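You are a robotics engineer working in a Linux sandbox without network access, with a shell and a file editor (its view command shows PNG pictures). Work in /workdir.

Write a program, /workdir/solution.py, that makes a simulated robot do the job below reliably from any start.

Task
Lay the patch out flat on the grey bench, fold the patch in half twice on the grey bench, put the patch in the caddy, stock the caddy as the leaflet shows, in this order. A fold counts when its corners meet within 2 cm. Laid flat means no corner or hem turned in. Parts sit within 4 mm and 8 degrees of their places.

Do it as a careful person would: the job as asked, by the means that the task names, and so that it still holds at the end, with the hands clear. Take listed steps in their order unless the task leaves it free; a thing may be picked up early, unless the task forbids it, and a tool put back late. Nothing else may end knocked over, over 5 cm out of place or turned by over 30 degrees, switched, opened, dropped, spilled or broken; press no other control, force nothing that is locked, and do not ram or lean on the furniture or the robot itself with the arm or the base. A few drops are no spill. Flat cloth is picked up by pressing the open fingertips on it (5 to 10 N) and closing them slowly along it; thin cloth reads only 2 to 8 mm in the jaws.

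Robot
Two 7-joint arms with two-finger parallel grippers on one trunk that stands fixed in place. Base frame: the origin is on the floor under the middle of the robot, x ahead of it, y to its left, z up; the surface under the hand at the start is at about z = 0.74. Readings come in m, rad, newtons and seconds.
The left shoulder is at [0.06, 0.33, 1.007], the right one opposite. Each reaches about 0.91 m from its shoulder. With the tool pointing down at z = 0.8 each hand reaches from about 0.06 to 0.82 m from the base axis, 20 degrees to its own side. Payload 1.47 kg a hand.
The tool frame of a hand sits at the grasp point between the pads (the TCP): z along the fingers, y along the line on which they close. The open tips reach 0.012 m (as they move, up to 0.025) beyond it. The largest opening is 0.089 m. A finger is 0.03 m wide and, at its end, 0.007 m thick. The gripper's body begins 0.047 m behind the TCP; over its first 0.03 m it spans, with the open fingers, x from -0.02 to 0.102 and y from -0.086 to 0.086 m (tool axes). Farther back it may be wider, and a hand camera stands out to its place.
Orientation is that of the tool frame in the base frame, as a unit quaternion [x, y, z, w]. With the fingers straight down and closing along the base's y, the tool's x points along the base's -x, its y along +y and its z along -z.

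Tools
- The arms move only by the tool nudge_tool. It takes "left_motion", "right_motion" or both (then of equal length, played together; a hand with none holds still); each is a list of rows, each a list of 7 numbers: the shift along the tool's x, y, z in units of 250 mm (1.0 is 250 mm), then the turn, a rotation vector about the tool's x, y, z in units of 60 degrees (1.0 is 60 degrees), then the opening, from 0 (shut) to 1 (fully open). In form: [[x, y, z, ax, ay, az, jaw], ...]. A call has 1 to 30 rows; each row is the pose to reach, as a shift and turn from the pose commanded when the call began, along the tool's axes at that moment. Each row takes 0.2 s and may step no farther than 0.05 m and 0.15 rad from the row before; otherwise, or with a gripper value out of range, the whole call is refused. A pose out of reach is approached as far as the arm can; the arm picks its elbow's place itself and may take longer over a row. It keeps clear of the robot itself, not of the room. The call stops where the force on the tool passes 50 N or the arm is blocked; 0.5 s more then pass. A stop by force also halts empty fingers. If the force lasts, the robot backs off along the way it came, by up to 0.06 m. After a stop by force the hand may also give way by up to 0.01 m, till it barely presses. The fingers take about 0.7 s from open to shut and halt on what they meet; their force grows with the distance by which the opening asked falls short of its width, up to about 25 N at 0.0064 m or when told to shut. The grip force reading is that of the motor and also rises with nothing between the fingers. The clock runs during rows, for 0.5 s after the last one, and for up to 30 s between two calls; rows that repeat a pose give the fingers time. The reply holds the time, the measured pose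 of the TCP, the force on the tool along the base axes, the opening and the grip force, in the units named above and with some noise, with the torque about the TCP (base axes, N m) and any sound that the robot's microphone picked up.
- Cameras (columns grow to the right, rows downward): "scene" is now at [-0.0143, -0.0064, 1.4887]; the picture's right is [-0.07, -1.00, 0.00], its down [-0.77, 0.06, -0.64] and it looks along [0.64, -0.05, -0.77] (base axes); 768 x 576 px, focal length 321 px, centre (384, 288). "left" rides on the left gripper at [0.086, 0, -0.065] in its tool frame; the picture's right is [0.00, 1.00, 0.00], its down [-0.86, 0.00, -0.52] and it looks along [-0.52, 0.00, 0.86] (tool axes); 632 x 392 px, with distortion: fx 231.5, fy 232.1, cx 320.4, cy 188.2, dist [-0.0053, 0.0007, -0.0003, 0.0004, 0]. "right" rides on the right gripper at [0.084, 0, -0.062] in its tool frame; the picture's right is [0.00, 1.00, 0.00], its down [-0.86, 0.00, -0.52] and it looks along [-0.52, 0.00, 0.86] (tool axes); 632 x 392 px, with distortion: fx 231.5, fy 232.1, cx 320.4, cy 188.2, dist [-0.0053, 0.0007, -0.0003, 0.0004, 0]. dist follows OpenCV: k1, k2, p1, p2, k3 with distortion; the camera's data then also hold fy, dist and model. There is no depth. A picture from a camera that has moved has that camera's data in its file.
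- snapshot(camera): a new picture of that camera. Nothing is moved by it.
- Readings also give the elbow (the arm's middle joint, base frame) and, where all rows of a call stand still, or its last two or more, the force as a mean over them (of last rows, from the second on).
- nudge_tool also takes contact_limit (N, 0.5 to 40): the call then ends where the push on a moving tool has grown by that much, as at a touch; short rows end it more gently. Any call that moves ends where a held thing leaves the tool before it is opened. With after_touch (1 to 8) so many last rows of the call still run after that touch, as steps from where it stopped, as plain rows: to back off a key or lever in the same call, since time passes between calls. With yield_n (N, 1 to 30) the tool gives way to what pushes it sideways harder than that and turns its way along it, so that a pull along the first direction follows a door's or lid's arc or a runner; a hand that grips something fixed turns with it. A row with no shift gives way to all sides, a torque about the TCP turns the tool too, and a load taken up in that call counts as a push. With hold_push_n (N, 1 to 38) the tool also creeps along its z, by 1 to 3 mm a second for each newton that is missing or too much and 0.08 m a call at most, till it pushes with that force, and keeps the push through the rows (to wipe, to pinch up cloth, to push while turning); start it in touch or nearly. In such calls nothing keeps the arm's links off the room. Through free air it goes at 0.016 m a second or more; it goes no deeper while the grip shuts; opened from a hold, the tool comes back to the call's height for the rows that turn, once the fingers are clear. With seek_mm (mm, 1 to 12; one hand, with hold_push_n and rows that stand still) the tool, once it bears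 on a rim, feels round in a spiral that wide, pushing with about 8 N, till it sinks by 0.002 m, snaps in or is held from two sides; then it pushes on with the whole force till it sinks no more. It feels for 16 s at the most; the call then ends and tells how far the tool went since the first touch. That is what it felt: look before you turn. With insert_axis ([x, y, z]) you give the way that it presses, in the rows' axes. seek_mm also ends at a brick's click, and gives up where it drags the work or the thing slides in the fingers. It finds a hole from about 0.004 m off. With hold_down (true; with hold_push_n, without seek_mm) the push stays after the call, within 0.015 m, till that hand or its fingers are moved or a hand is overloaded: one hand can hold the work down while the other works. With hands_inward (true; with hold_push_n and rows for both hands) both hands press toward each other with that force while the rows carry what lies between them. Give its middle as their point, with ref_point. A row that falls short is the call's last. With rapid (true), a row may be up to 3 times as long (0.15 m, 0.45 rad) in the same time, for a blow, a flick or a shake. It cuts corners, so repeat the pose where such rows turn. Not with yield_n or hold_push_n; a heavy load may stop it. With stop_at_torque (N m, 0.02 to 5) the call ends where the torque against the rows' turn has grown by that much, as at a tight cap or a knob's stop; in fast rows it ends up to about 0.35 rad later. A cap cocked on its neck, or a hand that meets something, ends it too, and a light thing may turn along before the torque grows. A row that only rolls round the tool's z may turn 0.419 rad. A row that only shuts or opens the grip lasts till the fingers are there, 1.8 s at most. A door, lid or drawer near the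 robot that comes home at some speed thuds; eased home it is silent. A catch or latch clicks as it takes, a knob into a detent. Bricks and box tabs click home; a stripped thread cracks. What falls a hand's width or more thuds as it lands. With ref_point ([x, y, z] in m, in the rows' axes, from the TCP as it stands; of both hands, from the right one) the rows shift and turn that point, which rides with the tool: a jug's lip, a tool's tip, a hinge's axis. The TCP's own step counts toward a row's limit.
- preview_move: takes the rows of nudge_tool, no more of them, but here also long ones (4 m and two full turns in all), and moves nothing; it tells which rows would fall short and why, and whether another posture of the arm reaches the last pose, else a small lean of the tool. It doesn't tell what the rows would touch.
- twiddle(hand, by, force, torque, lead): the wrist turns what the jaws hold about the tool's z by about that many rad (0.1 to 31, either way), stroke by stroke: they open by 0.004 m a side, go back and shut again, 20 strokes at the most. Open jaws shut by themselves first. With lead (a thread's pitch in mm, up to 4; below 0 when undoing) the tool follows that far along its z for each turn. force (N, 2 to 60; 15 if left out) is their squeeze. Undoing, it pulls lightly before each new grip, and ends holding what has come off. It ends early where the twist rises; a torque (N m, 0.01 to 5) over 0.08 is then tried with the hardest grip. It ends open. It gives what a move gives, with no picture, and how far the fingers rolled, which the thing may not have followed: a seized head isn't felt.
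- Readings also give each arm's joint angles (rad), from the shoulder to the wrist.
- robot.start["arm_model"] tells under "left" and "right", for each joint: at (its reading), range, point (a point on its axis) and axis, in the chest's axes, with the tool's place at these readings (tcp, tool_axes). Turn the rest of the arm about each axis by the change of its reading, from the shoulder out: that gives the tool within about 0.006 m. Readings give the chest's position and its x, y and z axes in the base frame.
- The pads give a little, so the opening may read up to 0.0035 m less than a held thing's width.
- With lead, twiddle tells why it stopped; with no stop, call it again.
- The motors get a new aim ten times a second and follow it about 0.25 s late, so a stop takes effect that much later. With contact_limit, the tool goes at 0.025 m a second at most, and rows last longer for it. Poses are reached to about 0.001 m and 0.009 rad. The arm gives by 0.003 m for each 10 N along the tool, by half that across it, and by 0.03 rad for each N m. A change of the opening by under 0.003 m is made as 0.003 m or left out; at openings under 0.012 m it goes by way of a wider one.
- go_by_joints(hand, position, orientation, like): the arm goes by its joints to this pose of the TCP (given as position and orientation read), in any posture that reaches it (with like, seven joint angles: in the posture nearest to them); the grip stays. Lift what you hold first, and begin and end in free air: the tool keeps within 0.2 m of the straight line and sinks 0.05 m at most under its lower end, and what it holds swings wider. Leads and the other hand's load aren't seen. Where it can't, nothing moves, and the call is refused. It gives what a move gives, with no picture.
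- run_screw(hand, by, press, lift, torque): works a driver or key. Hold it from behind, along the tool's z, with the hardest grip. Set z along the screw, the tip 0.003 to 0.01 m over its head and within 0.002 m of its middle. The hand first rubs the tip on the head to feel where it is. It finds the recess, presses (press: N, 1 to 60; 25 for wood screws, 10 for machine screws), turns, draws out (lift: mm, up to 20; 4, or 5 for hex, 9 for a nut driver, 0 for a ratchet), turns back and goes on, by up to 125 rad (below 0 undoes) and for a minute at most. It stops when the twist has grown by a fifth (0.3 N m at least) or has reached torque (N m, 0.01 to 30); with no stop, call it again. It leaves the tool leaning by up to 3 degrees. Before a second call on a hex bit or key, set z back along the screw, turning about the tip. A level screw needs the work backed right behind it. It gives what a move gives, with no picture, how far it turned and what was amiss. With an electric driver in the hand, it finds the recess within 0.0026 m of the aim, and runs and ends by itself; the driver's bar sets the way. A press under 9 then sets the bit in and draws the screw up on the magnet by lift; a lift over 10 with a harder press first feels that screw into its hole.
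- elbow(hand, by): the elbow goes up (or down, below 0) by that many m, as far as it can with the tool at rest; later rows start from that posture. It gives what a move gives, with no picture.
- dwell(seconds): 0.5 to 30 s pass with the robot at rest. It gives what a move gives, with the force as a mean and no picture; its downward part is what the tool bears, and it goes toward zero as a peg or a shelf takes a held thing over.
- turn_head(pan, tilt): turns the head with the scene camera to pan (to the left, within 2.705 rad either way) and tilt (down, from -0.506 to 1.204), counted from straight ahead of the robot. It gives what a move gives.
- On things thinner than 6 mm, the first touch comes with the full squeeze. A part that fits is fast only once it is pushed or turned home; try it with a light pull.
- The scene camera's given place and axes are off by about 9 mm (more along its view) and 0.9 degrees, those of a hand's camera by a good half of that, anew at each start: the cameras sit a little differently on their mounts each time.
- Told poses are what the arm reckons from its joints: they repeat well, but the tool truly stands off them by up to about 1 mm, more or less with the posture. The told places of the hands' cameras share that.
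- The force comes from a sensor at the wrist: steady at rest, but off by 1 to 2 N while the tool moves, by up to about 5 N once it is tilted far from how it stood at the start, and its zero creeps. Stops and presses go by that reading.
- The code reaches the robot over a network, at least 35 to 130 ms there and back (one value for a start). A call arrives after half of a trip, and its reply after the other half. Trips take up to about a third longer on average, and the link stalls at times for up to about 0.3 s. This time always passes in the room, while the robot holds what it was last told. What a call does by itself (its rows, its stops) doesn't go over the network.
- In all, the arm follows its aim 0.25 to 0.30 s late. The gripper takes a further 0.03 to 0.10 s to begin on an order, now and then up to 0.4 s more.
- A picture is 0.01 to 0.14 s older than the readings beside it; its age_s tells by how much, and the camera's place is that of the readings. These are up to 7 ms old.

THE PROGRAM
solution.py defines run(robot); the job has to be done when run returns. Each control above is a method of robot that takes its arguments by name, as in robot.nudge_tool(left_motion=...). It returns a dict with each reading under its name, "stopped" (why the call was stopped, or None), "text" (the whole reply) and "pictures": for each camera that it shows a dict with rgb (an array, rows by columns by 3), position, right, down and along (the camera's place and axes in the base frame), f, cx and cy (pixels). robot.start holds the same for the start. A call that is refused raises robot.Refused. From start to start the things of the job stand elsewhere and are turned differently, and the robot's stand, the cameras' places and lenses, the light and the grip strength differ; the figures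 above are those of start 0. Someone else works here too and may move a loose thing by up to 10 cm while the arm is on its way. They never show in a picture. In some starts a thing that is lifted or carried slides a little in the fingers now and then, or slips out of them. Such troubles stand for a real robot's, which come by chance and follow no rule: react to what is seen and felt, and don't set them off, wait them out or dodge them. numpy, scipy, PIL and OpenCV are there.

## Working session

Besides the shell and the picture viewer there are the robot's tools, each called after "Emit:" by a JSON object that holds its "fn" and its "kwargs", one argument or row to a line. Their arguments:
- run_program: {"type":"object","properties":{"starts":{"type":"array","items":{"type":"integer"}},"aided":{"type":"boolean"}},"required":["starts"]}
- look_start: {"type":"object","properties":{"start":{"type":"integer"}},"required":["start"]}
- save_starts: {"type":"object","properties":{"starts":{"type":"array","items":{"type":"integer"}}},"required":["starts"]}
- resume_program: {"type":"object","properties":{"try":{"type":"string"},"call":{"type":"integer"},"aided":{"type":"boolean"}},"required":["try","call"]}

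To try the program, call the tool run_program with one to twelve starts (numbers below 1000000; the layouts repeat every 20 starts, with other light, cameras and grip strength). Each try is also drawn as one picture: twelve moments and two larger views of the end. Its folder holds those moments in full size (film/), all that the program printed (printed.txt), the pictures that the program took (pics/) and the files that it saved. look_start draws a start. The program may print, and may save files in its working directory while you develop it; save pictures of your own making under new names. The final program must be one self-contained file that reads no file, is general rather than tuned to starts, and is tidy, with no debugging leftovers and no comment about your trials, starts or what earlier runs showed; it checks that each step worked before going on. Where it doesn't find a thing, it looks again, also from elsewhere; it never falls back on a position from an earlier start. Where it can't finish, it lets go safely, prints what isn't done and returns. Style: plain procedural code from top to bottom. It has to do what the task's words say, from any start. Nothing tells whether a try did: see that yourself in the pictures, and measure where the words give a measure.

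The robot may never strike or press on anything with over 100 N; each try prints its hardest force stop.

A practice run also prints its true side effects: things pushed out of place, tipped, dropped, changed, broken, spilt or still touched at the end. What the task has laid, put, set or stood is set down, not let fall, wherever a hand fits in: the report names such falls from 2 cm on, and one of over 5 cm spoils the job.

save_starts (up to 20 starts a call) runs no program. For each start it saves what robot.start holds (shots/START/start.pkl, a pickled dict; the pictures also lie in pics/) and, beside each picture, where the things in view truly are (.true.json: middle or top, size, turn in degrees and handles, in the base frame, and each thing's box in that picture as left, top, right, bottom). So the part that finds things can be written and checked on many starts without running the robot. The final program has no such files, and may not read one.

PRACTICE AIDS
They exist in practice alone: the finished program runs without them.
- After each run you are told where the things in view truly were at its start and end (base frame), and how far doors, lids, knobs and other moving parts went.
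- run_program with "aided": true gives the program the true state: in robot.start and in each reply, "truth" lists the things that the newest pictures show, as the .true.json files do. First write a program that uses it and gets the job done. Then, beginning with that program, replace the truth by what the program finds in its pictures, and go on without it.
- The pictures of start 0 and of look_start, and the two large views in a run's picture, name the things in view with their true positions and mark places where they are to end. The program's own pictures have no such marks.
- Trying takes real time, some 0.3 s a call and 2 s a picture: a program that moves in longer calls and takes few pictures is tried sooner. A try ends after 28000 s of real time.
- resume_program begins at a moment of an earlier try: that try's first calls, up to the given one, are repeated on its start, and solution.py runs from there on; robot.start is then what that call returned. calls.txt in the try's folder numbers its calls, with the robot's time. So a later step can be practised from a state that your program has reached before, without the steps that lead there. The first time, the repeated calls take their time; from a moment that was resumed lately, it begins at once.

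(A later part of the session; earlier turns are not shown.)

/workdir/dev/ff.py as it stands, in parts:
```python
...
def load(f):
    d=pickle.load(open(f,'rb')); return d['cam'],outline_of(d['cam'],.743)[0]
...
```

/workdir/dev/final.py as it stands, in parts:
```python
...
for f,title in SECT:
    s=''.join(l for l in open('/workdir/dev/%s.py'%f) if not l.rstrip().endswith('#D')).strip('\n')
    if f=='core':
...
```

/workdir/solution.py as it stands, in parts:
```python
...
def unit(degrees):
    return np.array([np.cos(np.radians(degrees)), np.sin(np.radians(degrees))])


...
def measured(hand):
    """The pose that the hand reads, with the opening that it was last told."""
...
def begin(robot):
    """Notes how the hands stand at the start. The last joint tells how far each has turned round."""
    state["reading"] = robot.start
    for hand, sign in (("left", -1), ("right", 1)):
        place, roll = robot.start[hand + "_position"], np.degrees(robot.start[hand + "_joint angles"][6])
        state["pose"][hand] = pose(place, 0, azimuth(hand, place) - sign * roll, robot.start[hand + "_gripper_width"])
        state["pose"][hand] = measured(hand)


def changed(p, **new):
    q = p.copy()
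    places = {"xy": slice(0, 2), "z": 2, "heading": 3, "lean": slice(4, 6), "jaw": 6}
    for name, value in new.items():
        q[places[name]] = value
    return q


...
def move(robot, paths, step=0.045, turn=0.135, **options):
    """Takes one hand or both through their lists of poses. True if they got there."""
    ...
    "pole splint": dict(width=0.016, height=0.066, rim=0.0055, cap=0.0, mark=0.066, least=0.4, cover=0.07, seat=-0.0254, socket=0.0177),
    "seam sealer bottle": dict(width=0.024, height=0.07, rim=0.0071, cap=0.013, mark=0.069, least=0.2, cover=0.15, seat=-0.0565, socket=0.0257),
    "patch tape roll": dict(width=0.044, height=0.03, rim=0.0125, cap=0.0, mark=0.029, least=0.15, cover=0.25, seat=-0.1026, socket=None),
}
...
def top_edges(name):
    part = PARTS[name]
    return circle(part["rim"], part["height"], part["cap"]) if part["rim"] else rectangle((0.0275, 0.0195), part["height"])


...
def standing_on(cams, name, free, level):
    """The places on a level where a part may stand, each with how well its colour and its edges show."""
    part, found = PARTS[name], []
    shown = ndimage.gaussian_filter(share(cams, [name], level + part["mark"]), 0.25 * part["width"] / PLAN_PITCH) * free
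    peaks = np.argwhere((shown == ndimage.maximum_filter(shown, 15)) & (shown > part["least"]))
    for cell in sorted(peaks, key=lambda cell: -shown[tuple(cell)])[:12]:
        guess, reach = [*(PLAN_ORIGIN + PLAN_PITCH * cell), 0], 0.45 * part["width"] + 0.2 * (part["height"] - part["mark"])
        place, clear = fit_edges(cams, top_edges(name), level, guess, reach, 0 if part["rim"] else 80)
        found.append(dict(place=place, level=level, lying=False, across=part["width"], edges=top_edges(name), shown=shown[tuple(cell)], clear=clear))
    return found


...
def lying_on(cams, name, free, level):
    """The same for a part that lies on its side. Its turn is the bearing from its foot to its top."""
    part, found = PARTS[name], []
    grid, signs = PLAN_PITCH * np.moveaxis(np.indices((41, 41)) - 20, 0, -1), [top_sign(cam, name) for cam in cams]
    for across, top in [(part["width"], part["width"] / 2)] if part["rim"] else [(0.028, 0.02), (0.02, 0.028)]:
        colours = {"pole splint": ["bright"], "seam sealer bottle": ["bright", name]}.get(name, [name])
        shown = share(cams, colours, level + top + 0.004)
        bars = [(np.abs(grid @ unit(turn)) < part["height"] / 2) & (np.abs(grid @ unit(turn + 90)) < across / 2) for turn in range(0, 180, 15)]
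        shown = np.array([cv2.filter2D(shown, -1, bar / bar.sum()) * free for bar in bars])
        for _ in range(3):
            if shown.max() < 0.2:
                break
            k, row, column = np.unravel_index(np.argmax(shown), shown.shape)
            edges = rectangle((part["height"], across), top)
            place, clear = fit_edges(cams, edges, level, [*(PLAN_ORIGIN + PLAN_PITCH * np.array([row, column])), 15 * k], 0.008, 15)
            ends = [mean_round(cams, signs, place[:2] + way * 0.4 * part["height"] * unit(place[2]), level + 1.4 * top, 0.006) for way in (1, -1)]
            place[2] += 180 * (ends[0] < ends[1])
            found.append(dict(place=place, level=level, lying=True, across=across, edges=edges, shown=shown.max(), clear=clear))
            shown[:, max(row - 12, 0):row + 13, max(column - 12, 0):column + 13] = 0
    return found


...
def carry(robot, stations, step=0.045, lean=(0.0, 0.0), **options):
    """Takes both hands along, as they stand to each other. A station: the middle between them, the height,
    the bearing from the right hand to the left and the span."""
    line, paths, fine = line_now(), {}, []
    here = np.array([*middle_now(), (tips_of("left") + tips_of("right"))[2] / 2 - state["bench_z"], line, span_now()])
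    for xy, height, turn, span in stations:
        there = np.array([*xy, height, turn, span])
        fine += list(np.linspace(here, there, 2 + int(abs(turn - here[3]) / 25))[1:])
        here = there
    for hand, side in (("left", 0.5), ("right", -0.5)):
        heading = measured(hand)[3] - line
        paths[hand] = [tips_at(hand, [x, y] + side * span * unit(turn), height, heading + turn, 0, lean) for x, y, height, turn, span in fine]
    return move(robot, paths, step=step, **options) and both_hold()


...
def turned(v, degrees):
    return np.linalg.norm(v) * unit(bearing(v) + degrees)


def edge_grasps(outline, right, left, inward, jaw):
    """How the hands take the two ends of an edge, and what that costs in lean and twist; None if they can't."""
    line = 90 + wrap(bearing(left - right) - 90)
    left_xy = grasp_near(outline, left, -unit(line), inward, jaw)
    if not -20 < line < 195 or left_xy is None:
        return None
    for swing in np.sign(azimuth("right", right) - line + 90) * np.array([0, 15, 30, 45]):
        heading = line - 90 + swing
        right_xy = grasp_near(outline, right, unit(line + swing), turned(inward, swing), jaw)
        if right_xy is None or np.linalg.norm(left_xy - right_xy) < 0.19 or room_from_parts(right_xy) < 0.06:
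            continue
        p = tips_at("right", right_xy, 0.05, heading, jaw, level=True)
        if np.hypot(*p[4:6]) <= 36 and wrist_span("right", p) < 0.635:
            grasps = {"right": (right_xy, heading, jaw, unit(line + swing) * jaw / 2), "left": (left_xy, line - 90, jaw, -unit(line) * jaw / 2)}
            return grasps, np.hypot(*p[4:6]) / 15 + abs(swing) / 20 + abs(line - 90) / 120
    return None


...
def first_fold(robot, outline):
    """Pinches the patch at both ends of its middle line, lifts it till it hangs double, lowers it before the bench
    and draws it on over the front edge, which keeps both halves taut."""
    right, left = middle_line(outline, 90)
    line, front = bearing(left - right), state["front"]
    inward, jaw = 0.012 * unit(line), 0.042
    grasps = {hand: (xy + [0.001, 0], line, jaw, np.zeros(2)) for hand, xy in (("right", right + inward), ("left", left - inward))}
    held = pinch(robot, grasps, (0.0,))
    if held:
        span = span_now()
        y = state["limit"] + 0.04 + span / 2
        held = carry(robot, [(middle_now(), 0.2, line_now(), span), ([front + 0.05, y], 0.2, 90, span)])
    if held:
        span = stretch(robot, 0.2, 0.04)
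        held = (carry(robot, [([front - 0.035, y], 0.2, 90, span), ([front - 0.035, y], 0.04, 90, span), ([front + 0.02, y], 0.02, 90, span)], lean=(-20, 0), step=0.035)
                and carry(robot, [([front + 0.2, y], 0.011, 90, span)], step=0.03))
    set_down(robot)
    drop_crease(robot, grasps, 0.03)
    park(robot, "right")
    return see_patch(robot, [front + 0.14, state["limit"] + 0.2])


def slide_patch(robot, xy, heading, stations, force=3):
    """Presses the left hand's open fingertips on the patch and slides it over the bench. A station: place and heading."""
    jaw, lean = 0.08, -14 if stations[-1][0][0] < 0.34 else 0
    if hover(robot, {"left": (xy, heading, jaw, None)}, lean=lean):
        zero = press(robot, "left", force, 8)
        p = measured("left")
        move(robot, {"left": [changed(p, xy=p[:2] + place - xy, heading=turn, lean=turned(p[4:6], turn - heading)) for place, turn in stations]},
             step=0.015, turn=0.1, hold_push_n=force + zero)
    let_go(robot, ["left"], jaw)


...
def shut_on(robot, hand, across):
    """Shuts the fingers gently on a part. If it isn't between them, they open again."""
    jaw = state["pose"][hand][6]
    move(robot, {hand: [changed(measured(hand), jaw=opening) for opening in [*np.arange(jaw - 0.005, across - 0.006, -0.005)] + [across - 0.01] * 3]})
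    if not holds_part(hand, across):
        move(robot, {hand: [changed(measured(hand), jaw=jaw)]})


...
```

```bash
cd /workdir; python3 - <<'E'
def sub(f,a,b):
    f='dev/%s.py'%f
    s=open(f).read(); assert s.count(a)==1,(f,a,s.count(a)); open(f,'w').write(s.replace(a,b))
sub('survey','least=0.2, cover=0.15, seat=-0.0565, socket=0.0257),','least=0.2, cover=0.15, seat=-0.0565,\n                               socket=0.0257),')
sub('survey','edges=top_edges(name), shown=shown[tuple(cell)], clear=clear))','edges=top_edges(name),\n                          shown=shown[tuple(cell)], clear=clear))')
sub('survey','< across / 2) for turn in range(0, 180, 15)]','< across / 2)\n                for turn in range(0, 180, 15)]')
sub('survey','level + 1.4 * top, 0.006) for way in (1, -1)]','level + 1.4 * top, 0.006)\n                    for way in (1, -1)]')
sub('hands','heading + turn, 0, lean) for x, y, height, turn, span in fine]','heading + turn, 0, lean)\n                       for x, y, height, turn, span in fine]')
sub('hands','unit(line + swing) * jaw / 2), "left": (left_xy','unit(line + swing) * jaw / 2),\n                      "left": (left_xy')
sub('folds','''        held = (carry(robot, [([front - 0.035, y], 0.2, 90, span), ([front - 0.035, y], 0.04, 90, span), ([front + 0.02, y], 0.02, 90, span)], lean=(-20, 0), step=0.035)
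''','''        track = [(-0.035, 0.2), (-0.035, 0.04), (0.02, 0.02)]
        held = (carry(robot, [([front + ahead, y], height, 90, span) for ahead, height in track], lean=(-20, 0), step=0.035)
''')
sub('folds','''        move(robot, {"left": [changed(p, xy=p[:2] + place - xy, heading=turn, lean=turned(p[4:6], turn - heading)) for place, turn in stations]},
             step=0.015, turn=0.1, hold_push_n=force + zero)
''','''        path = [changed(p, xy=p[:2] + place - xy, heading=turn, lean=turned(p[4:6], turn - heading)) for place, turn in stations]
        move(robot, {"left": path}, step=0.015, turn=0.1, hold_push_n=force + zero)
''')
sub('stock','''    move(robot, {hand: [changed(measured(hand), jaw=opening) for opening in [*np.arange(jaw - 0.005, across - 0.006, -0.005)] + [across - 0.01] * 3]})
''','''    openings = [*np.arange(jaw - 0.005, across - 0.006, -0.005)] + [across - 0.01] * 3
    move(robot, {hand: [changed(measured(hand), jaw=opening) for opening in openings]})
''')
E
python3 dev/final.py; sed -n 1,40p solution.py; grep -n -i -E "start [0-9]|trial|earlier|run 0|batch" solution.py; cp solution.py dev/final_055.py
```

```text
dups set()
unused set()
unused local settle_posture {None}
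1545 lines; longest 140 []
"""Lays the patch flat, folds it twice, puts it in the caddy and stocks the caddy's rack.

Lengths are in metres, angles in degrees and places in the base frame. Each step is checked by sight or by touch,
and done again where it failed.
"""
import numpy as np
import cv2
from scipy import ndimage, optimize, sparse
from scipy.spatial.transform import Rotation

SHOULDER = {"left": np.array([0.06, 0.33]), "right": np.array([0.06, -0.33])}
JAW_MAX = 0.0887
SHOULDER_Z = 1.007
GIVE_UP_AT = 3600
state = {"reading": None, "pose": {}, "bench_z": 0.74, "obstacles": [], "mistaken": [], "held_x": 0.0, "surveys": 0,
         "mount": {"left": np.zeros(6), "right": np.zeros(6), "scene": np.zeros(6)}}


# ---- Moving the hands ----

def unit(degrees):
    return np.array([np.cos(np.radians(degrees)), np.sin(np.radians(degrees))])


def bearing(v):
    return np.degrees(np.arctan2(v[1], v[0]))


def wrap(degrees, period=360.0):
    return (degrees + period / 2) % period - period / 2


def pose(xy, z, heading, jaw, lean=(0.0, 0.0)):
    """A hand's pose: TCP, heading of the camera side, lean of the fingers (degrees), opening (m)."""
    return np.array([xy[0], xy[1], z, heading, lean[0], lean[1], jaw], float)


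def rotation(p):
    tip = Rotation.from_rotvec([p[5], -p[4], 0.0], degrees=True)
    return tip * Rotation.from_euler("xz", [180.0, p[3]], degrees=True)
```

```bash
cd /workdir; python3 - <<'E'
def sub(f,a,b):
    f='dev/%s.py'%f
    s=open(f).read(); assert s.count(a)==1,(f,a,s.count(a)); open(f,'w').write(s.replace(a,b))
sub('core','''GIVE_UP_AT = 3600
state = {"reading": None, "pose": {}, "bench_z": 0.74, "obstacles": [], "mistaken": [], "held_x": 0.0, "surveys": 0,
         "mount": {"left": np.zeros(6), "right": np.zeros(6), "scene": np.zeros(6)}}
''','''GIVE_UP_AT = 3600  # seconds on the robot's clock, after which a patch that won't lie flat is left

state = {}  # the newest reading, the poses last told, and what has been found of the bench and its things
''')
sub('core','''    state["reading"] = robot.start
''','''    state.update(reading=robot.start, pose={}, bench_z=0.74, obstacles=[], mistaken=[], held_x=0.0, surveys=0,
                 mount={camera: np.zeros(6) for camera in ("left", "right", "scene")})
''')
E
grep -n 'bench_z"\] *=' dev/{core,calib,cloth,survey,hands,folds,stock,main}.py; python3 dev/final.py; python3 - <<'E'
import pickle
exec(open('/workdir/solution.py').read())
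class R: start=pickle.load(open('/workdir/shots/0/start.pkl','rb'))
begin(R); print(state['pose'])
E
cp solution.py dev/final_055.py
```

```text
dups set()
unused set()
unused local settle_posture {None}
1546 lines; longest 140 []
{'left': array([ 3.640e-01,  1.444e-01,  1.079e+00, -1.800e+02,  0.000e+00,
        0.000e+00,  8.870e-02]), 'right': array([ 4.13800000e-01, -2.06300000e-01,  1.06510000e+00,  1.80114592e+02,
        1.14591406e-01,  1.14591406e-04,  8.87000000e-02])}
```

Emit:
{"fn": "run_program", "kwargs": {
  "starts": [220,223,227,228,229,231,232,233,234,235,237,238],
  "aided": false
}}

```text
start 220: the program ran to its end; ended at 757 s after 390 calls; force stops 0; side effects: none; picture: runs/055_start220/film.png
truly, at the start (base frame, m): patch middle [0.494, 0.177, 0.756], its own corners [[0.485, 0.185, 0.741], [0.413, 0.145, 0.766], [0.468, 0.237, 0.756], [0.613, 0.271, 0.742]], 25% lying open; grey bench top [0.675, -0.05, 0.74], turned -90.0 degrees; caddy top [0.493, -0.38, 0.746], turned -90.0 degrees; eyelet tin middle [0.5, -0.199, 0.76], turned 160.0 degrees; needle case middle [0.546, 0.004, 0.771], turned 176.0 degrees; twine spool middle [0.394, -0.042, 0.768], turned -51.0 degrees; beeswax block middle [0.393, 0.045, 0.761], turned 118.0 degrees; pole splint middle [0.388, -0.172, 0.773], turned -68.0 degrees; seam sealer bottle middle [0.526, -0.126, 0.775], turned -56.0 degrees; patch tape roll middle [0.643, -0.086, 0.755], turned -87.0 degrees; caddy middle [0.525, -0.38, 0.762], turned -90.0 degrees
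truly, at the end (base frame, m): patch middle [0.498, -0.391, 0.75], its own corners [[0.416, -0.462, 0.755], [0.42, -0.472, 0.753], [0.421, -0.465, 0.755], [0.423, -0.466, 0.753]], 26% lying open; grey bench top [0.675, -0.05, 0.74], turned -90.0 degrees; caddy top [0.493, -0.38, 0.746], turned -90.0 degrees; eyelet tin middle [0.639, -0.27, 0.766], turned 163.0 degrees; needle case middle [0.639, -0.307, 0.777], turned 172.0 degrees; twine spool middle [0.638, -0.342, 0.774], turned -52.0 degrees; beeswax block middle [0.64, -0.375, 0.767], turned 90.0 degrees; pole splint middle [0.639, -0.405, 0.779], turned -64.0 degrees; seam sealer bottle middle [0.64, -0.435, 0.781], turned -61.0 degrees; patch tape roll middle [0.639, -0.482, 0.779], turned -90.0 degrees; caddy middle [0.525, -0.38, 0.762], turned -90.0 degrees

start 223: the program ran to its end; ended at 706 s after 376 calls; force stops 0; side effects: none; picture: runs/055_start223/film.png
truly, at the start (base frame, m): patch middle [0.492, 0.155, 0.759], its own corners [[0.479, 0.151, 0.741], [0.395, 0.117, 0.764], [0.461, 0.209, 0.764], [0.607, 0.175, 0.751]], 24% lying open; grey bench top [0.675, -0.15, 0.74], turned -90.0 degrees; caddy top [0.493, -0.48, 0.746], turned -90.0 degrees; eyelet tin middle [0.601, -0.311, 0.76], turned 18.0 degrees; needle case middle [0.576, -0.252, 0.771], turned -139.0 degrees; twine spool middle [0.338, -0.366, 0.768], turned -49.0 degrees; beeswax block middle [0.352, -0.268, 0.761], turned 2.0 degrees; pole splint middle [0.417, -0.242, 0.773], turned -124.0 degrees; seam sealer bottle middle [0.605, -0.166, 0.775], turned -92.0 degrees; patch tape roll middle [0.506, -0.232, 0.755], turned -34.0 degrees; caddy middle [0.525, -0.48, 0.762], turned -90.0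 degrees; leaflet middle [0.836, -0.435, 0.873], turned -103.0 degrees
truly, at the end (base frame, m): patch middle [0.499, -0.493, 0.751], its own corners [[0.423, -0.571, 0.759], [0.422, -0.57, 0.747], [0.417, -0.564, 0.748], [0.426, -0.575, 0.751]], 26% lying open; grey bench top [0.675, -0.15, 0.74], turned -90.0 degrees; caddy top [0.493, -0.48, 0.746], turned -90.0 degrees; eyelet tin middle [0.638, -0.372, 0.766], turned 21.0 degrees; needle case middle [0.638, -0.408, 0.777], turned -136.0 degrees; twine spool middle [0.639, -0.442, 0.774], turned -72.0 degrees; beeswax block middle [0.639, -0.476, 0.767], turned -90.0 degrees; pole splint middle [0.638, -0.504, 0.779], turned -128.0 degrees; seam sealer bottle middle [0.638, -0.536, 0.781], turned -89.0 degrees; patch tape roll middle [0.637, -0.582, 0.779], turned -35.0 degrees; caddy middle [0.525, -0.48, 0.762], turned -90.0 degrees

start 227: the program ran to its end; ended at 653 s after 354 calls; force stops 0; side effects: none; picture: runs/055_start227/film.png
truly, at the start (base frame, m): patch middle [0.401, 0.213, 0.762], its own corners [[0.393, 0.223, 0.741], [0.321, 0.15, 0.772], [0.363, 0.206, 0.804], [0.527, 0.302, 0.742]], 23% lying open; grey bench top [0.575, -0.05, 0.74], turned -90.0 degrees; caddy top [0.393, -0.38, 0.746], turned -90.0 degrees; eyelet tin middle [0.521, -0.182, 0.76], turned 57.0 degrees; needle case middle [0.413, -0.069, 0.771], turned -149.0 degrees; twine spool middle [0.338, -0.131, 0.768], turned 158.0 degrees; beeswax block middle [0.289, 0.02, 0.761], turned 22.0 degrees; pole splint middle [0.343, -0.209, 0.773], turned -75.0 degrees; seam sealer bottle middle [0.46, -0.141, 0.775], turned 117.0 degrees; patch tape roll middle [0.49, -0.049, 0.755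], turned -45.0 degrees; caddy middle [0.425, -0.38, 0.762], turned -90.0 degrees; leaflet middle [0.778, -0.34, 0.873], turned -86.0 degrees
truly, at the end (base frame, m): patch middle [0.389, -0.387, 0.75], its own corners [[0.311, -0.465, 0.748], [0.312, -0.464, 0.747], [0.315, -0.465, 0.754], [0.311, -0.464, 0.75]], 26% lying open; grey bench top [0.575, -0.05, 0.74], turned -90.0 degrees; caddy top [0.393, -0.38, 0.746], turned -90.0 degrees; eyelet tin middle [0.539, -0.272, 0.766], turned 59.0 degrees; needle case middle [0.538, -0.308, 0.777], turned -145.0 degrees; twine spool middle [0.54, -0.342, 0.774], turned 92.0 degrees; beeswax block middle [0.539, -0.376, 0.767], turned -90.0 degrees; pole splint middle [0.54, -0.405, 0.779], turned -128.0 degrees; seam sealer bottle middle [0.54, -0.436, 0.781], turned 122.0 degrees; patch tape roll middle [0.539, -0.483, 0.779], turned -48.0 degrees; caddy middle [0.425, -0.38, 0.762], turned -90.0 degrees

start 228: the program ran to its end; ended at 976 s after 501 calls; force stops 0; side effects: none; picture: runs/055_start228/film.png
truly, at the start (base frame, m): patch middle [0.41, 0.213, 0.758], its own corners [[0.388, 0.216, 0.741], [0.347, 0.084, 0.741], [0.38, 0.277, 0.783], [0.48, 0.344, 0.741]], 30% lying open; grey bench top [0.575, -0.05, 0.74], turned -90.0 degrees; caddy top [0.393, -0.38, 0.746], turned -90.0 degrees; eyelet tin middle [0.56, -0.081, 0.76], turned -17.0 degrees; needle case middle [0.266, -0.204, 0.771], turned 158.0 degrees; twine spool middle [0.422, -0.143, 0.768], turned -52.0 degrees; beeswax block middle [0.478, -0.006, 0.761], turned -132.0 degrees; pole splint middle [0.337, -0.2, 0.773], turned -57.0 degrees; seam sealer bottle middle [0.378, -0.069, 0.775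], turned -5.0 degrees; patch tape roll middle [0.552, -0.162, 0.755], turned 150.0 degrees; caddy middle [0.425, -0.38, 0.762], turned -90.0 degrees; leaflet middle [0.738, -0.305, 0.873], turned -85.0 degrees
truly, at the end (base frame, m): patch middle [0.398, -0.388, 0.751], its own corners [[0.32, -0.467, 0.75], [0.318, -0.461, 0.754], [0.318, -0.46, 0.751], [0.317, -0.46, 0.75]], 25% lying open; grey bench top [0.575, -0.05, 0.74], turned -90.0 degrees; caddy top [0.389, -0.376, 0.746], turned -91.0 degrees; eyelet tin middle [0.537, -0.269, 0.766], turned -14.0 degrees; needle case middle [0.536, -0.305, 0.777], turned 96.0 degrees; twine spool middle [0.535, -0.339, 0.774], turned -49.0 degrees; beeswax block middle [0.536, -0.373, 0.767], turned 90.0 degrees; pole splint middle [0.535, -0.402, 0.779], turned -112.0 degrees; seam sealer bottle middle [0.534, -0.433, 0.781], turned -5.0 degrees; patch tape roll middle [0.535, -0.478, 0.779], turned 157.0 degrees; caddy middle [0.421, -0.376, 0.762], turned -91.0 degrees

start 229: the program ran to its end; ended at 1578 s after 791 calls; force stops 0; side effects: none; picture: runs/055_start229/film.png
truly, at the start (base frame, m): patch middle [0.406, 0.264, 0.759], its own corners [[0.398, 0.271, 0.741], [0.368, 0.184, 0.755], [0.359, 0.314, 0.773], [0.427, 0.409, 0.741]], 24% lying open; grey bench top [0.625, -0.05, 0.74], turned -90.0 degrees; caddy top [0.443, -0.38, 0.746], turned -90.0 degrees; eyelet tin middle [0.615, -0.056, 0.76], turned 145.0 degrees; needle case middle [0.42, 0.044, 0.771], turned 37.0 degrees; twine spool middle [0.404, -0.03, 0.768], turned -22.0 degrees; beeswax block middle [0.299, -0.21, 0.761], turned 158.0 degrees; pole splint middle [0.358, -0.161, 0.773],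 turned -117.0 degrees; seam sealer bottle middle [0.434, -0.173, 0.775], turned 110.0 degrees; patch tape roll middle [0.517, -0.2, 0.755], turned 145.0 degrees; caddy middle [0.475, -0.38, 0.762], turned -90.0 degrees
truly, at the end (base frame, m): patch middle [0.448, -0.387, 0.751], its own corners [[0.378, -0.471, 0.747], [0.376, -0.466, 0.759], [0.384, -0.476, 0.759], [0.387, -0.475, 0.76]], 26% lying open; grey bench top [0.625, -0.05, 0.74], turned -90.0 degrees; caddy top [0.443, -0.38, 0.746], turned -90.0 degrees; eyelet tin middle [0.59, -0.271, 0.766], turned 149.0 degrees; needle case middle [0.589, -0.308, 0.777], turned 41.0 degrees; twine spool middle [0.59, -0.341, 0.774], turned -23.0 degrees; beeswax block middle [0.588, -0.375, 0.767], turned 90.0 degrees; pole splint middle [0.589, -0.404, 0.779], turned -177.0 degrees; seam sealer bottle middle [0.59, -0.435, 0.781], turned 107.0 degrees; patch tape roll middle [0.589, -0.482, 0.779], turned 149.0 degrees; caddy middle [0.475, -0.38, 0.762], turned -90.0 degrees

start 231: the program ran to its end; ended at 855 s after 423 calls; force stops 0; side effects: none; picture: runs/055_start231/film.png
truly, at the start (base frame, m): patch middle [0.444, 0.194, 0.76], its own corners [[0.441, 0.196, 0.741], [0.364, 0.146, 0.755], [0.396, 0.167, 0.787], [0.564, 0.295, 0.741]], 24% lying open; grey bench top [0.575, -0.15, 0.74], turned -90.0 degrees; caddy top [0.393, -0.48, 0.746], turned -90.0 degrees; eyelet tin middle [0.277, -0.131, 0.76], turned 49.0 degrees; needle case middle [0.423, -0.077, 0.771], turned 100.0 degrees; twine spool middle [0.448, -0.17, 0.768], turned 146.0 degrees; beeswax block middle [0.414, -0.227, 0.761], turned 179.0 degrees; pole splint middle [0.356, -0.301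, 0.773], turned -98.0 degrees; seam sealer bottle middle [0.54, -0.203, 0.775], turned 168.0 degrees; patch tape roll middle [0.436, -0.296, 0.755], turned 93.0 degrees; caddy middle [0.425, -0.48, 0.762], turned -90.0 degrees; leaflet middle [0.728, -0.293, 0.873], turned -101.0 degrees
truly, at the end (base frame, m): patch middle [0.391, -0.489, 0.75], its own corners [[0.315, -0.57, 0.756], [0.322, -0.57, 0.757], [0.315, -0.568, 0.749], [0.317, -0.569, 0.751]], 26% lying open; grey bench top [0.575, -0.15, 0.74], turned -90.0 degrees; caddy top [0.393, -0.477, 0.746], turned -90.0 degrees; eyelet tin middle [0.541, -0.37, 0.766], turned -23.0 degrees; needle case middle [0.541, -0.406, 0.777], turned 94.0 degrees; twine spool middle [0.54, -0.44, 0.774], turned 143.0 degrees; beeswax block middle [0.539, -0.474, 0.767], turned 89.0 degrees; pole splint middle [0.539, -0.504, 0.779], turned -135.0 degrees; seam sealer bottle middle [0.539, -0.533, 0.781], turned 162.0 degrees; patch tape roll middle [0.538, -0.58, 0.779], turned 99.0 degrees; caddy middle [0.425, -0.477, 0.762], turned -90.0 degrees

start 232: the program ran to its end; ended at 949 s after 496 calls; force stops 0; side effects: none; picture: runs/055_start232/film.png
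truly, at the start (base frame, m): patch middle [0.421, 0.232, 0.757], its own corners [[0.421, 0.234, 0.741], [0.383, 0.136, 0.762], [0.367, 0.252, 0.792], [0.448, 0.387, 0.741]], 25% lying open; grey bench top [0.575, -0.1, 0.74], turned -90.0 degrees; caddy top [0.393, -0.43, 0.746], turned -90.0 degrees; eyelet tin middle [0.331, -0.097, 0.76], turned 73.0 degrees; needle case middle [0.264, -0.209, 0.771], turned 102.0 degrees; twine spool middle [0.47, -0.208, 0.768], turned 116.0 degrees; beeswax block middle [0.404, -0.154, 0.761], turned 130.0 degrees; pole splint middle [0.421, -0.211, 0.773], turned -83.0 degrees; seam sealer bottle middle [0.473, -0.075, 0.775], turned 94.0 degrees; patch tape roll middle [0.539, -0.185, 0.755], turned -158.0 degrees; leaflet middle [0.762, -0.351, 0.873], turned -85.0 degrees; caddy middle [0.425, -0.43, 0.762], turned -90.0 degrees
truly, at the end (base frame, m): patch middle [0.393, -0.442, 0.75], its own corners [[0.314, -0.515, 0.756], [0.319, -0.516, 0.758], [0.317, -0.523, 0.751], [0.313, -0.517, 0.754]], 26% lying open; grey bench top [0.575, -0.1, 0.74], turned -90.0 degrees; caddy top [0.393, -0.43, 0.746], turned -90.0 degrees; eyelet tin middle [0.54, -0.32, 0.766], turned 1.0 degrees; needle case middle [0.54, -0.358, 0.777], turned 43.0 degrees; twine spool middle [0.54, -0.391, 0.774], turned 50.0 degrees; beeswax block middle [0.539, -0.425, 0.767], turned 90.0 degrees; pole splint middle [0.539, -0.455, 0.779], turned -81.0 degrees; seam sealer bottle middle [0.539, -0.485, 0.781], turned 92.0 degrees; patch tape roll middle [0.539, -0.532, 0.779], turned -154.0 degrees; caddy middle [0.425, -0.43, 0.762], turned -90.0 degrees

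start 233: the program ran to its end; ended at 1355 s after 670 calls; force stops 0; side effects: none; picture: runs/055_start233/film.png
truly, at the start (base frame, m): patch middle [0.399, 0.217, 0.761], its own corners [[0.392, 0.224, 0.741], [0.305, 0.184, 0.765], [0.371, 0.26, 0.779], [0.515, 0.257, 0.741]], 24% lying open; grey bench top [0.575, 0.0, 0.74], turned -90.0 degrees; caddy top [0.393, -0.33, 0.746], turned -90.0 degrees; eyelet tin middle [0.494, -0.089, 0.76], turned -5.0 degrees; needle case middle [0.244, -0.222, 0.771], turned -126.0 degrees; twine spool middle [0.429, -0.045, 0.768], turned 169.0 degrees; beeswax block middle [0.52, 0.0, 0.761], turned -120.0 degrees; pole splint middle [0.409, -0.095, 0.773], turned -65.0 degrees; seam sealer bottle middle [0.473, 0.089, 0.775], turned 14.0 degrees; patch tape roll middle [0.271, -0.009, 0.755], turned 24.0 degrees; caddy middle [0.425, -0.33, 0.762], turned -90.0 degrees; leaflet middle [0.754, -0.185, 0.873], turned -96.0 degrees
truly, at the end (base frame, m): patch middle [0.391, -0.337, 0.75], its own corners [[0.314, -0.413, 0.755], [0.33, -0.408, 0.766], [0.313, -0.414, 0.747], [0.312, -0.413, 0.754]], 26% lying open; grey bench top [0.575, 0.0, 0.74], turned -90.0 degrees; caddy top [0.393, -0.33, 0.746], turned -90.0 degrees; eyelet tin middle [0.54, -0.22, 0.766], turned -4.0 degrees; needle case middle [0.54, -0.258, 0.777], turned 174.0 degrees; twine spool middle [0.54, -0.291, 0.774], turned 90.0 degrees; beeswax block middle [0.54, -0.326, 0.767], turned -91.0 degrees; pole splint middle [0.396, -0.092, 0.748], turned -78.0 degrees; seam sealer bottle middle [0.473, 0.089, 0.775], turned 14.0 degrees; patch tape roll middle [0.271, -0.009, 0.755], turned 24.0 degrees; caddy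 middle [0.425, -0.33, 0.762], turned -90.0 degrees
Not done: these parts are not in their seats: pole splint, seam sealer bottle, patch tape roll

start 234: the program ran to its end; ended at 717 s after 380 calls; force stops 0; side effects: none; picture: runs/055_start234/film.png
truly, at the start (base frame, m): patch middle [0.551, 0.197, 0.76], its own corners [[0.537, 0.212, 0.741], [0.488, 0.137, 0.754], [0.534, 0.246, 0.792], [0.615, 0.328, 0.742]], 23% lying open; grey bench top [0.675, -0.05, 0.74], turned -90.0 degrees; caddy top [0.493, -0.38, 0.746], turned -90.0 degrees; eyelet tin middle [0.665, -0.077, 0.76], turned -92.0 degrees; needle case middle [0.357, -0.083, 0.771], turned -55.0 degrees; twine spool middle [0.5, -0.194, 0.768], turned -145.0 degrees; beeswax block middle [0.483, -0.123, 0.761], turned -34.0 degrees; pole splint middle [0.406, -0.197, 0.773], turned -108.0 degrees; seam sealer bottle middle [0.405, -0.043, 0.775], turned 86.0 degrees; patch tape roll middle [0.594, -0.073, 0.755], turned -169.0 degrees; caddy middle [0.525, -0.38, 0.762], turned -90.0 degrees
truly, at the end (base frame, m): patch middle [0.495, -0.392, 0.75], its own corners [[0.422, -0.464, 0.763], [0.417, -0.471, 0.747], [0.418, -0.471, 0.749], [0.421, -0.468, 0.752]], 26% lying open; grey bench top [0.675, -0.05, 0.74], turned -90.0 degrees; caddy top [0.493, -0.379, 0.746], turned -90.0 degrees; eyelet tin middle [0.638, -0.271, 0.766], turned -94.0 degrees; needle case middle [0.638, -0.308, 0.777], turned -44.0 degrees; twine spool middle [0.638, -0.341, 0.774], turned -142.0 degrees; beeswax block middle [0.638, -0.376, 0.767], turned -90.0 degrees; pole splint middle [0.638, -0.404, 0.779], turned -109.0 degrees; seam sealer bottle middle [0.638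, -0.434, 0.781], turned 87.0 degrees; patch tape roll middle [0.638, -0.481, 0.779], turned -165.0 degrees; caddy middle [0.525, -0.379, 0.762], turned -90.0 degrees

start 235: the program ran to its end; ended at 687 s after 351 calls; force stops 0; side effects: none; picture: runs/055_start235/film.png
truly, at the start (base frame, m): patch middle [0.435, 0.308, 0.756], its own corners [[0.423, 0.312, 0.741], [0.374, 0.236, 0.745], [0.407, 0.377, 0.761], [0.5, 0.443, 0.741]], 25% lying open; grey bench top [0.575, -0.05, 0.74], turned -90.0 degrees; caddy top [0.393, -0.38, 0.746], turned -90.0 degrees; eyelet tin middle [0.535, -0.107, 0.76], turned -13.0 degrees; needle case middle [0.405, -0.035, 0.771], turned 114.0 degrees; twine spool middle [0.271, -0.088, 0.768], turned 7.0 degrees; beeswax block middle [0.352, 0.025, 0.761], turned -43.0 degrees; pole splint middle [0.414, -0.08, 0.773], turned -71.0 degrees; seam sealer bottle middle [0.486, 0.025, 0.775], turned -8.0 degrees; patch tape roll middle [0.538, -0.199, 0.755], turned -33.0 degrees; caddy middle [0.425, -0.38, 0.762], turned -90.0 degrees; leaflet middle [0.726, -0.319, 0.873], turned -79.0 degrees
truly, at the end (base frame, m): patch middle [0.396, -0.385, 0.751], its own corners [[0.323, -0.466, 0.747], [0.321, -0.465, 0.748], [0.316, -0.463, 0.748], [0.322, -0.464, 0.753]], 25% lying open; grey bench top [0.575, -0.05, 0.74], turned -90.0 degrees; caddy top [0.394, -0.376, 0.746], turned -91.0 degrees; eyelet tin middle [0.542, -0.27, 0.766], turned -9.0 degrees; needle case middle [0.54, -0.306, 0.777], turned 113.0 degrees; twine spool middle [0.54, -0.341, 0.774], turned -71.0 degrees; beeswax block middle [0.54, -0.374, 0.767], turned -91.0 degrees; pole splint middle [0.539, -0.404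, 0.779], turned -67.0 degrees; seam sealer bottle middle [0.538, -0.435, 0.781], turned -9.0 degrees; patch tape roll middle [0.537, -0.481, 0.779], turned -30.0 degrees; caddy middle [0.426, -0.377, 0.762], turned -91.0 degrees

start 237: the program ran to its end; ended at 628 s after 334 calls; force stops 0; side effects: none; picture: runs/055_start237/film.png
truly, at the start (base frame, m): patch middle [0.392, 0.157, 0.759], its own corners [[0.391, 0.142, 0.741], [0.352, 0.071, 0.767], [0.338, 0.173, 0.792], [0.431, 0.306, 0.741]], 24% lying open; grey bench top [0.575, -0.15, 0.74], turned -90.0 degrees; caddy top [0.393, -0.48, 0.746], turned -90.0 degrees; eyelet tin middle [0.405, -0.257, 0.76], turned -13.0 degrees; needle case middle [0.47, -0.227, 0.771], turned 173.0 degrees; twine spool middle [0.283, -0.176, 0.768], turned 17.0 degrees; beeswax block middle [0.371, -0.127, 0.761], turned 126.0 degrees; pole splint middle [0.346, -0.301, 0.773], turned -128.0 degrees; seam sealer bottle middle [0.514, -0.17, 0.775], turned 88.0 degrees; patch tape roll middle [0.323, -0.24, 0.755], turned -37.0 degrees; caddy middle [0.425, -0.48, 0.762], turned -90.0 degrees; leaflet middle [0.737, -0.36, 0.873], turned -88.0 degrees
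truly, at the end (base frame, m): patch middle [0.393, -0.49, 0.752], its own corners [[0.326, -0.576, 0.747], [0.325, -0.574, 0.755], [0.321, -0.573, 0.75], [0.325, -0.572, 0.749]], 25% lying open; grey bench top [0.575, -0.15, 0.74], turned -90.0 degrees; caddy top [0.393, -0.48, 0.746], turned -90.0 degrees; eyelet tin middle [0.538, -0.372, 0.766], turned -54.0 degrees; needle case middle [0.538, -0.408, 0.777], turned 169.0 degrees; twine spool middle [0.538, -0.442, 0.774], turned -47.0 degrees; beeswax block middle [0.538, -0.477, 0.767], turned 90.0 degrees; pole splint middle [0.538, -0.505, 0.779], turned -165.0 degrees; seam sealer bottle middle [0.538, -0.535, 0.781], turned 89.0 degrees; patch tape roll middle [0.538, -0.582, 0.779], turned -86.0 degrees; caddy middle [0.425, -0.48, 0.762], turned -90.0 degrees

start 238: the program ran to its end; ended at 683 s after 351 calls; force stops 0; side effects: none; picture: runs/055_start238/film.png
truly, at the start (base frame, m): patch middle [0.429, 0.191, 0.76], its own corners [[0.421, 0.198, 0.741], [0.334, 0.158, 0.761], [0.401, 0.238, 0.773], [0.538, 0.213, 0.742]], 23% lying open; grey bench top [0.575, -0.05, 0.74], turned -90.0 degrees; caddy top [0.393, -0.38, 0.746], turned -90.0 degrees; eyelet tin middle [0.534, -0.071, 0.76], turned -82.0 degrees; needle case middle [0.512, 0.0, 0.771], turned -99.0 degrees; twine spool middle [0.338, -0.113, 0.768], turned 36.0 degrees; beeswax block middle [0.33, -0.058, 0.761], turned -12.0 degrees; pole splint middle [0.411, -0.129, 0.773], turned -124.0 degrees; seam sealer bottle middle [0.464, -0.145, 0.775], turned 109.0 degrees; patch tape roll middle [0.53, -0.188, 0.755], turned -56.0 degrees; caddy middle [0.425, -0.38, 0.762], turned -90.0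 degrees; leaflet middle [0.74, -0.138, 0.873], turned -87.0 degrees
truly, at the end (base frame, m): patch middle [0.389, -0.392, 0.75], its own corners [[0.321, -0.475, 0.749], [0.32, -0.476, 0.747], [0.319, -0.477, 0.754], [0.316, -0.476, 0.749]], 26% lying open; grey bench top [0.575, -0.05, 0.74], turned -90.0 degrees; caddy top [0.392, -0.376, 0.746], turned -91.0 degrees; eyelet tin middle [0.539, -0.27, 0.766], turned -81.0 degrees; needle case middle [0.539, -0.305, 0.777], turned -95.0 degrees; twine spool middle [0.539, -0.341, 0.774], turned -51.0 degrees; beeswax block middle [0.538, -0.373, 0.767], turned -90.0 degrees; pole splint middle [0.537, -0.402, 0.779], turned -165.0 degrees; seam sealer bottle middle [0.538, -0.433, 0.781], turned 104.0 degrees; patch tape roll middle [0.536, -0.479, 0.779], turned -53.0 degrees; caddy middle [0.424, -0.377, 0.762], turned -91.0 degrees
```

View /workdir/runs/055_start233/film.png

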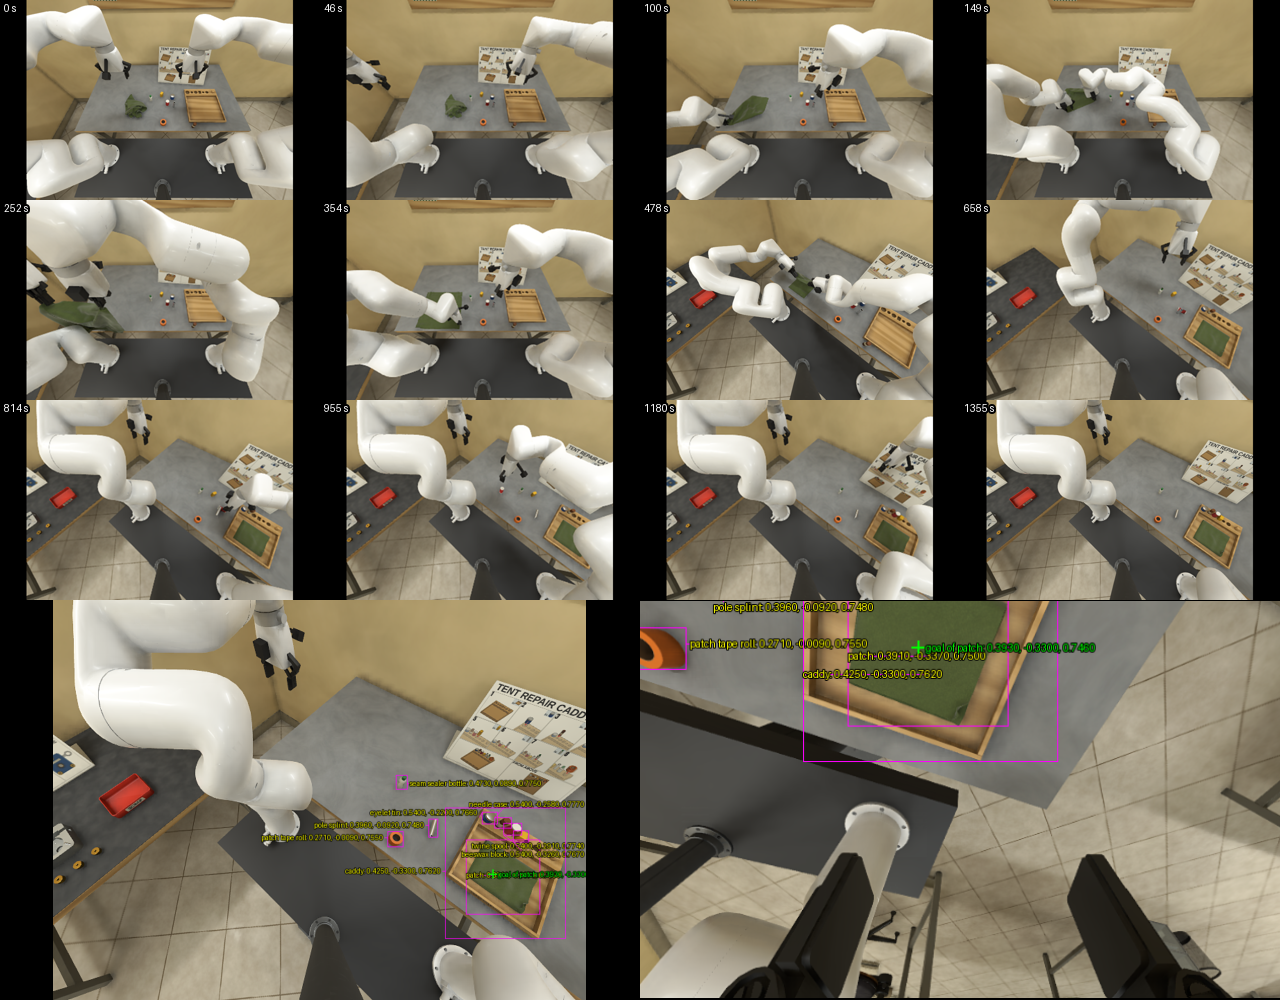

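```bash
cd /workdir; ls runs/055_start233; ls runs/055_start233/pics | wc -l; cat runs/055_start233/printed.txt; head -5 runs/055_start233/calls.txt | cut -c1-300; ls runs/055_start233/pics | grep png | tr '\n' ' '
```

```text
calls.txt
film
film.png
pics
printed.txt
solution.py
334
Not done: these parts are not in their seats: pole splint, seam sealer bottle, patch tape roll
1 2.9 s go_by_joints
2 6.9 s go_by_joints
3 9.3 s nudge_tool
4 9.4 s snapshot
5 12.9 s nudge_tool
000_left.png 000_right.png 000_scene.png 005_left.png 008_left.png 010_left.png 013_left.png 015_left.png 018_left.png 023_right.png 025_right.png 028_right.png 031_right.png 033_right.png 036_right.png 045_left.png 061_left.png 080_left.png 105_left.png 127_left.png 149_left.png 174_left.png 208_left.png 229_left.png 238_left.png 240_scene.png 248_left.png 257_scene.png 259_scene.png 264_left.png 266_right.png 276_left.png 284_left.png 300_right.png 303_right.png 305_right.png 309_right.png 311_right.png 324_right.png 326_right.png 329_right.png 331_right.png 343_right.png 346_right.png 349_right.png 351_right.png 358_right.png 363_left.png 365_left.png 368_left.png 370_left.png 372_left.png 374_left.png 378_right.png 380_right.png 382_right.png 384_right.png 387_right.png 389_right.png 393_right.png 397_right.png 399_right.png 405_right.png 411_left.png 413_left.png 415_left.png 417_left.png 419_left.png 421_left.png 425_right.png 427_right.png 430_right.png 432_right.png 434_right.png 436_right.png 440_right.png 444_right.png 446_right.png 459_left.png 461_left.png 473_right.png 478_left.png 480_left.png 482_left.png 484_left.png 486_left.png 489_left.png 493_right.png 495_right.png 497_right.png 499_right.png 501_right.png 503_right.png 507_right.png 512_right.png 514_right.png 526_right.png 528_right.png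 531_right.png 533_right.png 546_right.png 548_right.png 551_right.png 553_right.png 558_left.png 560_left.png 562_left.png 564_left.png 566_left.png 568_left.png 572_right.png 575_right.png 577_right.png 579_right.png 581_right.png 583_right.png 587_right.png 590_right.png 592_right.png 597_right.png 602_left.png 604_left.png 607_left.png 609_left.png 611_left.png 613_left.png 617_right.png 619_right.png 621_right.png 623_right.png 625_right.png 627_right.png 631_right.png 635_right.png 637_right.png 642_left.png 644_left.png 646_left.png 648_left.png 650_left.png 652_left.png 656_right.png 658_right.png 660_right.png 662_right.png 664_right.png 666_right.png 671_right.png 674_right.png 676_right.png 681_right.png 686_left.png 688_left.png 690_left.png 692_left.png 694_left.png 696_left.png 700_right.png 702_right.png 705_right.png 707_right.png 709_right.png 711_right.png 715_right.png 718_right.png 720_right.png 725_right.png 
```

```bash
cd /workdir; cat > dev/m2.py <<'E'
import sys,glob,cv2,numpy as np
d=sys.argv[1]; ims=[]
for n in sys.argv[2:]:
    f=glob.glob('/workdir/runs/%s/pics/%03d_*.png'%(d,int(n)))[0]; im=cv2.resize(cv2.imread(f),(474,294)); cv2.putText(im,n,(5,20),0,.7,(0,255,255),2); ims.append(im)
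while len(ims)%4: ims.append(ims[0]*0)
cv2.imwrite('/tmp/m.png',np.vstack([np.hstack(ims[i:i+4]) for i in range(0,len(ims),4)]))
E
python3 dev/m2.py 055_start233 300 303 305 309 311 326 329 331 343 346 349 351 358 393 397 399 405 440 444 446; sed -n 290,375p runs/055_start233/calls.txt | tr '\n' ';'
```

```text
290 605.7 s nudge_tool;291 606.5 s nudge_tool;292 609.2 s nudge_tool;293 610.6 s nudge_tool;294 614.2 s nudge_tool;295 615.0 s nudge_tool;296 619.6 s nudge_tool;297 620.6 s nudge_tool;298 622.0 s nudge_tool;299 623.2 s nudge_tool;300 623.3 s snapshot;301 624.7 s nudge_tool;302 624.8 s snapshot;303 627.2 s nudge_tool;304 628.4 s nudge_tool;305 628.5 s snapshot;306 629.9 s nudge_tool;307 630.0 s snapshot;308 631.5 s nudge_tool;309 634.5 s nudge_tool;310 635.3 s nudge_tool;311 637.3 s nudge_tool;312 639.0 s nudge_tool;313 641.2 s nudge_tool;314 641.3 s snapshot;315 642.6 s nudge_tool;316 646.0 s go_by_joints;317 648.3 s go_by_joints;318 650.7 s nudge_tool;319 650.8 s snapshot;320 654.2 s nudge_tool;321 654.3 s snapshot;322 658.0 s nudge_tool;323 658.1 s snapshot;324 663.6 s nudge_tool;325 663.7 s snapshot;326 668.1 s nudge_tool;327 668.2 s snapshot;328 671.8 s nudge_tool;329 671.9 s snapshot;330 672.7 s nudge_tool;331 675.7 s go_by_joints;332 677.9 s nudge_tool;333 678.0 s snapshot;334 682.0 s nudge_tool;335 682.1 s snapshot;336 685.7 s nudge_tool;337 685.8 s snapshot;338 691.1 s nudge_tool;339 691.2 s snapshot;340 695.2 s nudge_tool;341 695.3 s snapshot;342 699.3 s nudge_tool;343 699.4 s snapshot;344 700.2 s nudge_tool;345 703.0 s go_by_joints;346 712.6 s nudge_tool;347 712.7 s snapshot;348 714.9 s nudge_tool;349 716.6 s go_by_joints;350 717.8 s nudge_tool;351 717.9 s snapshot;352 719.4 s nudge_tool;353 719.4 s snapshot;354 721.1 s nudge_tool;355 724.1 s nudge_tool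;356 725.6 s nudge_tool;357 727.2 s go_by_joints;358 729.3 s nudge_tool;359 729.4 s snapshot;360 730.7 s nudge_tool;361 734.1 s go_by_joints;362 735.9 s go_by_joints;363 738.4 s nudge_tool;364 738.5 s snapshot;365 741.9 s nudge_tool;366 742.0 s snapshot;367 745.6 s nudge_tool;368 745.7 s snapshot;369 751.1 s nudge_tool;370 751.2 s snapshot;371 755.7 s nudge_tool;372 755.7 s snapshot;373 759.4 s nudge_tool;374 759.5 s snapshot;375 760.3 s nudge_tool;
```

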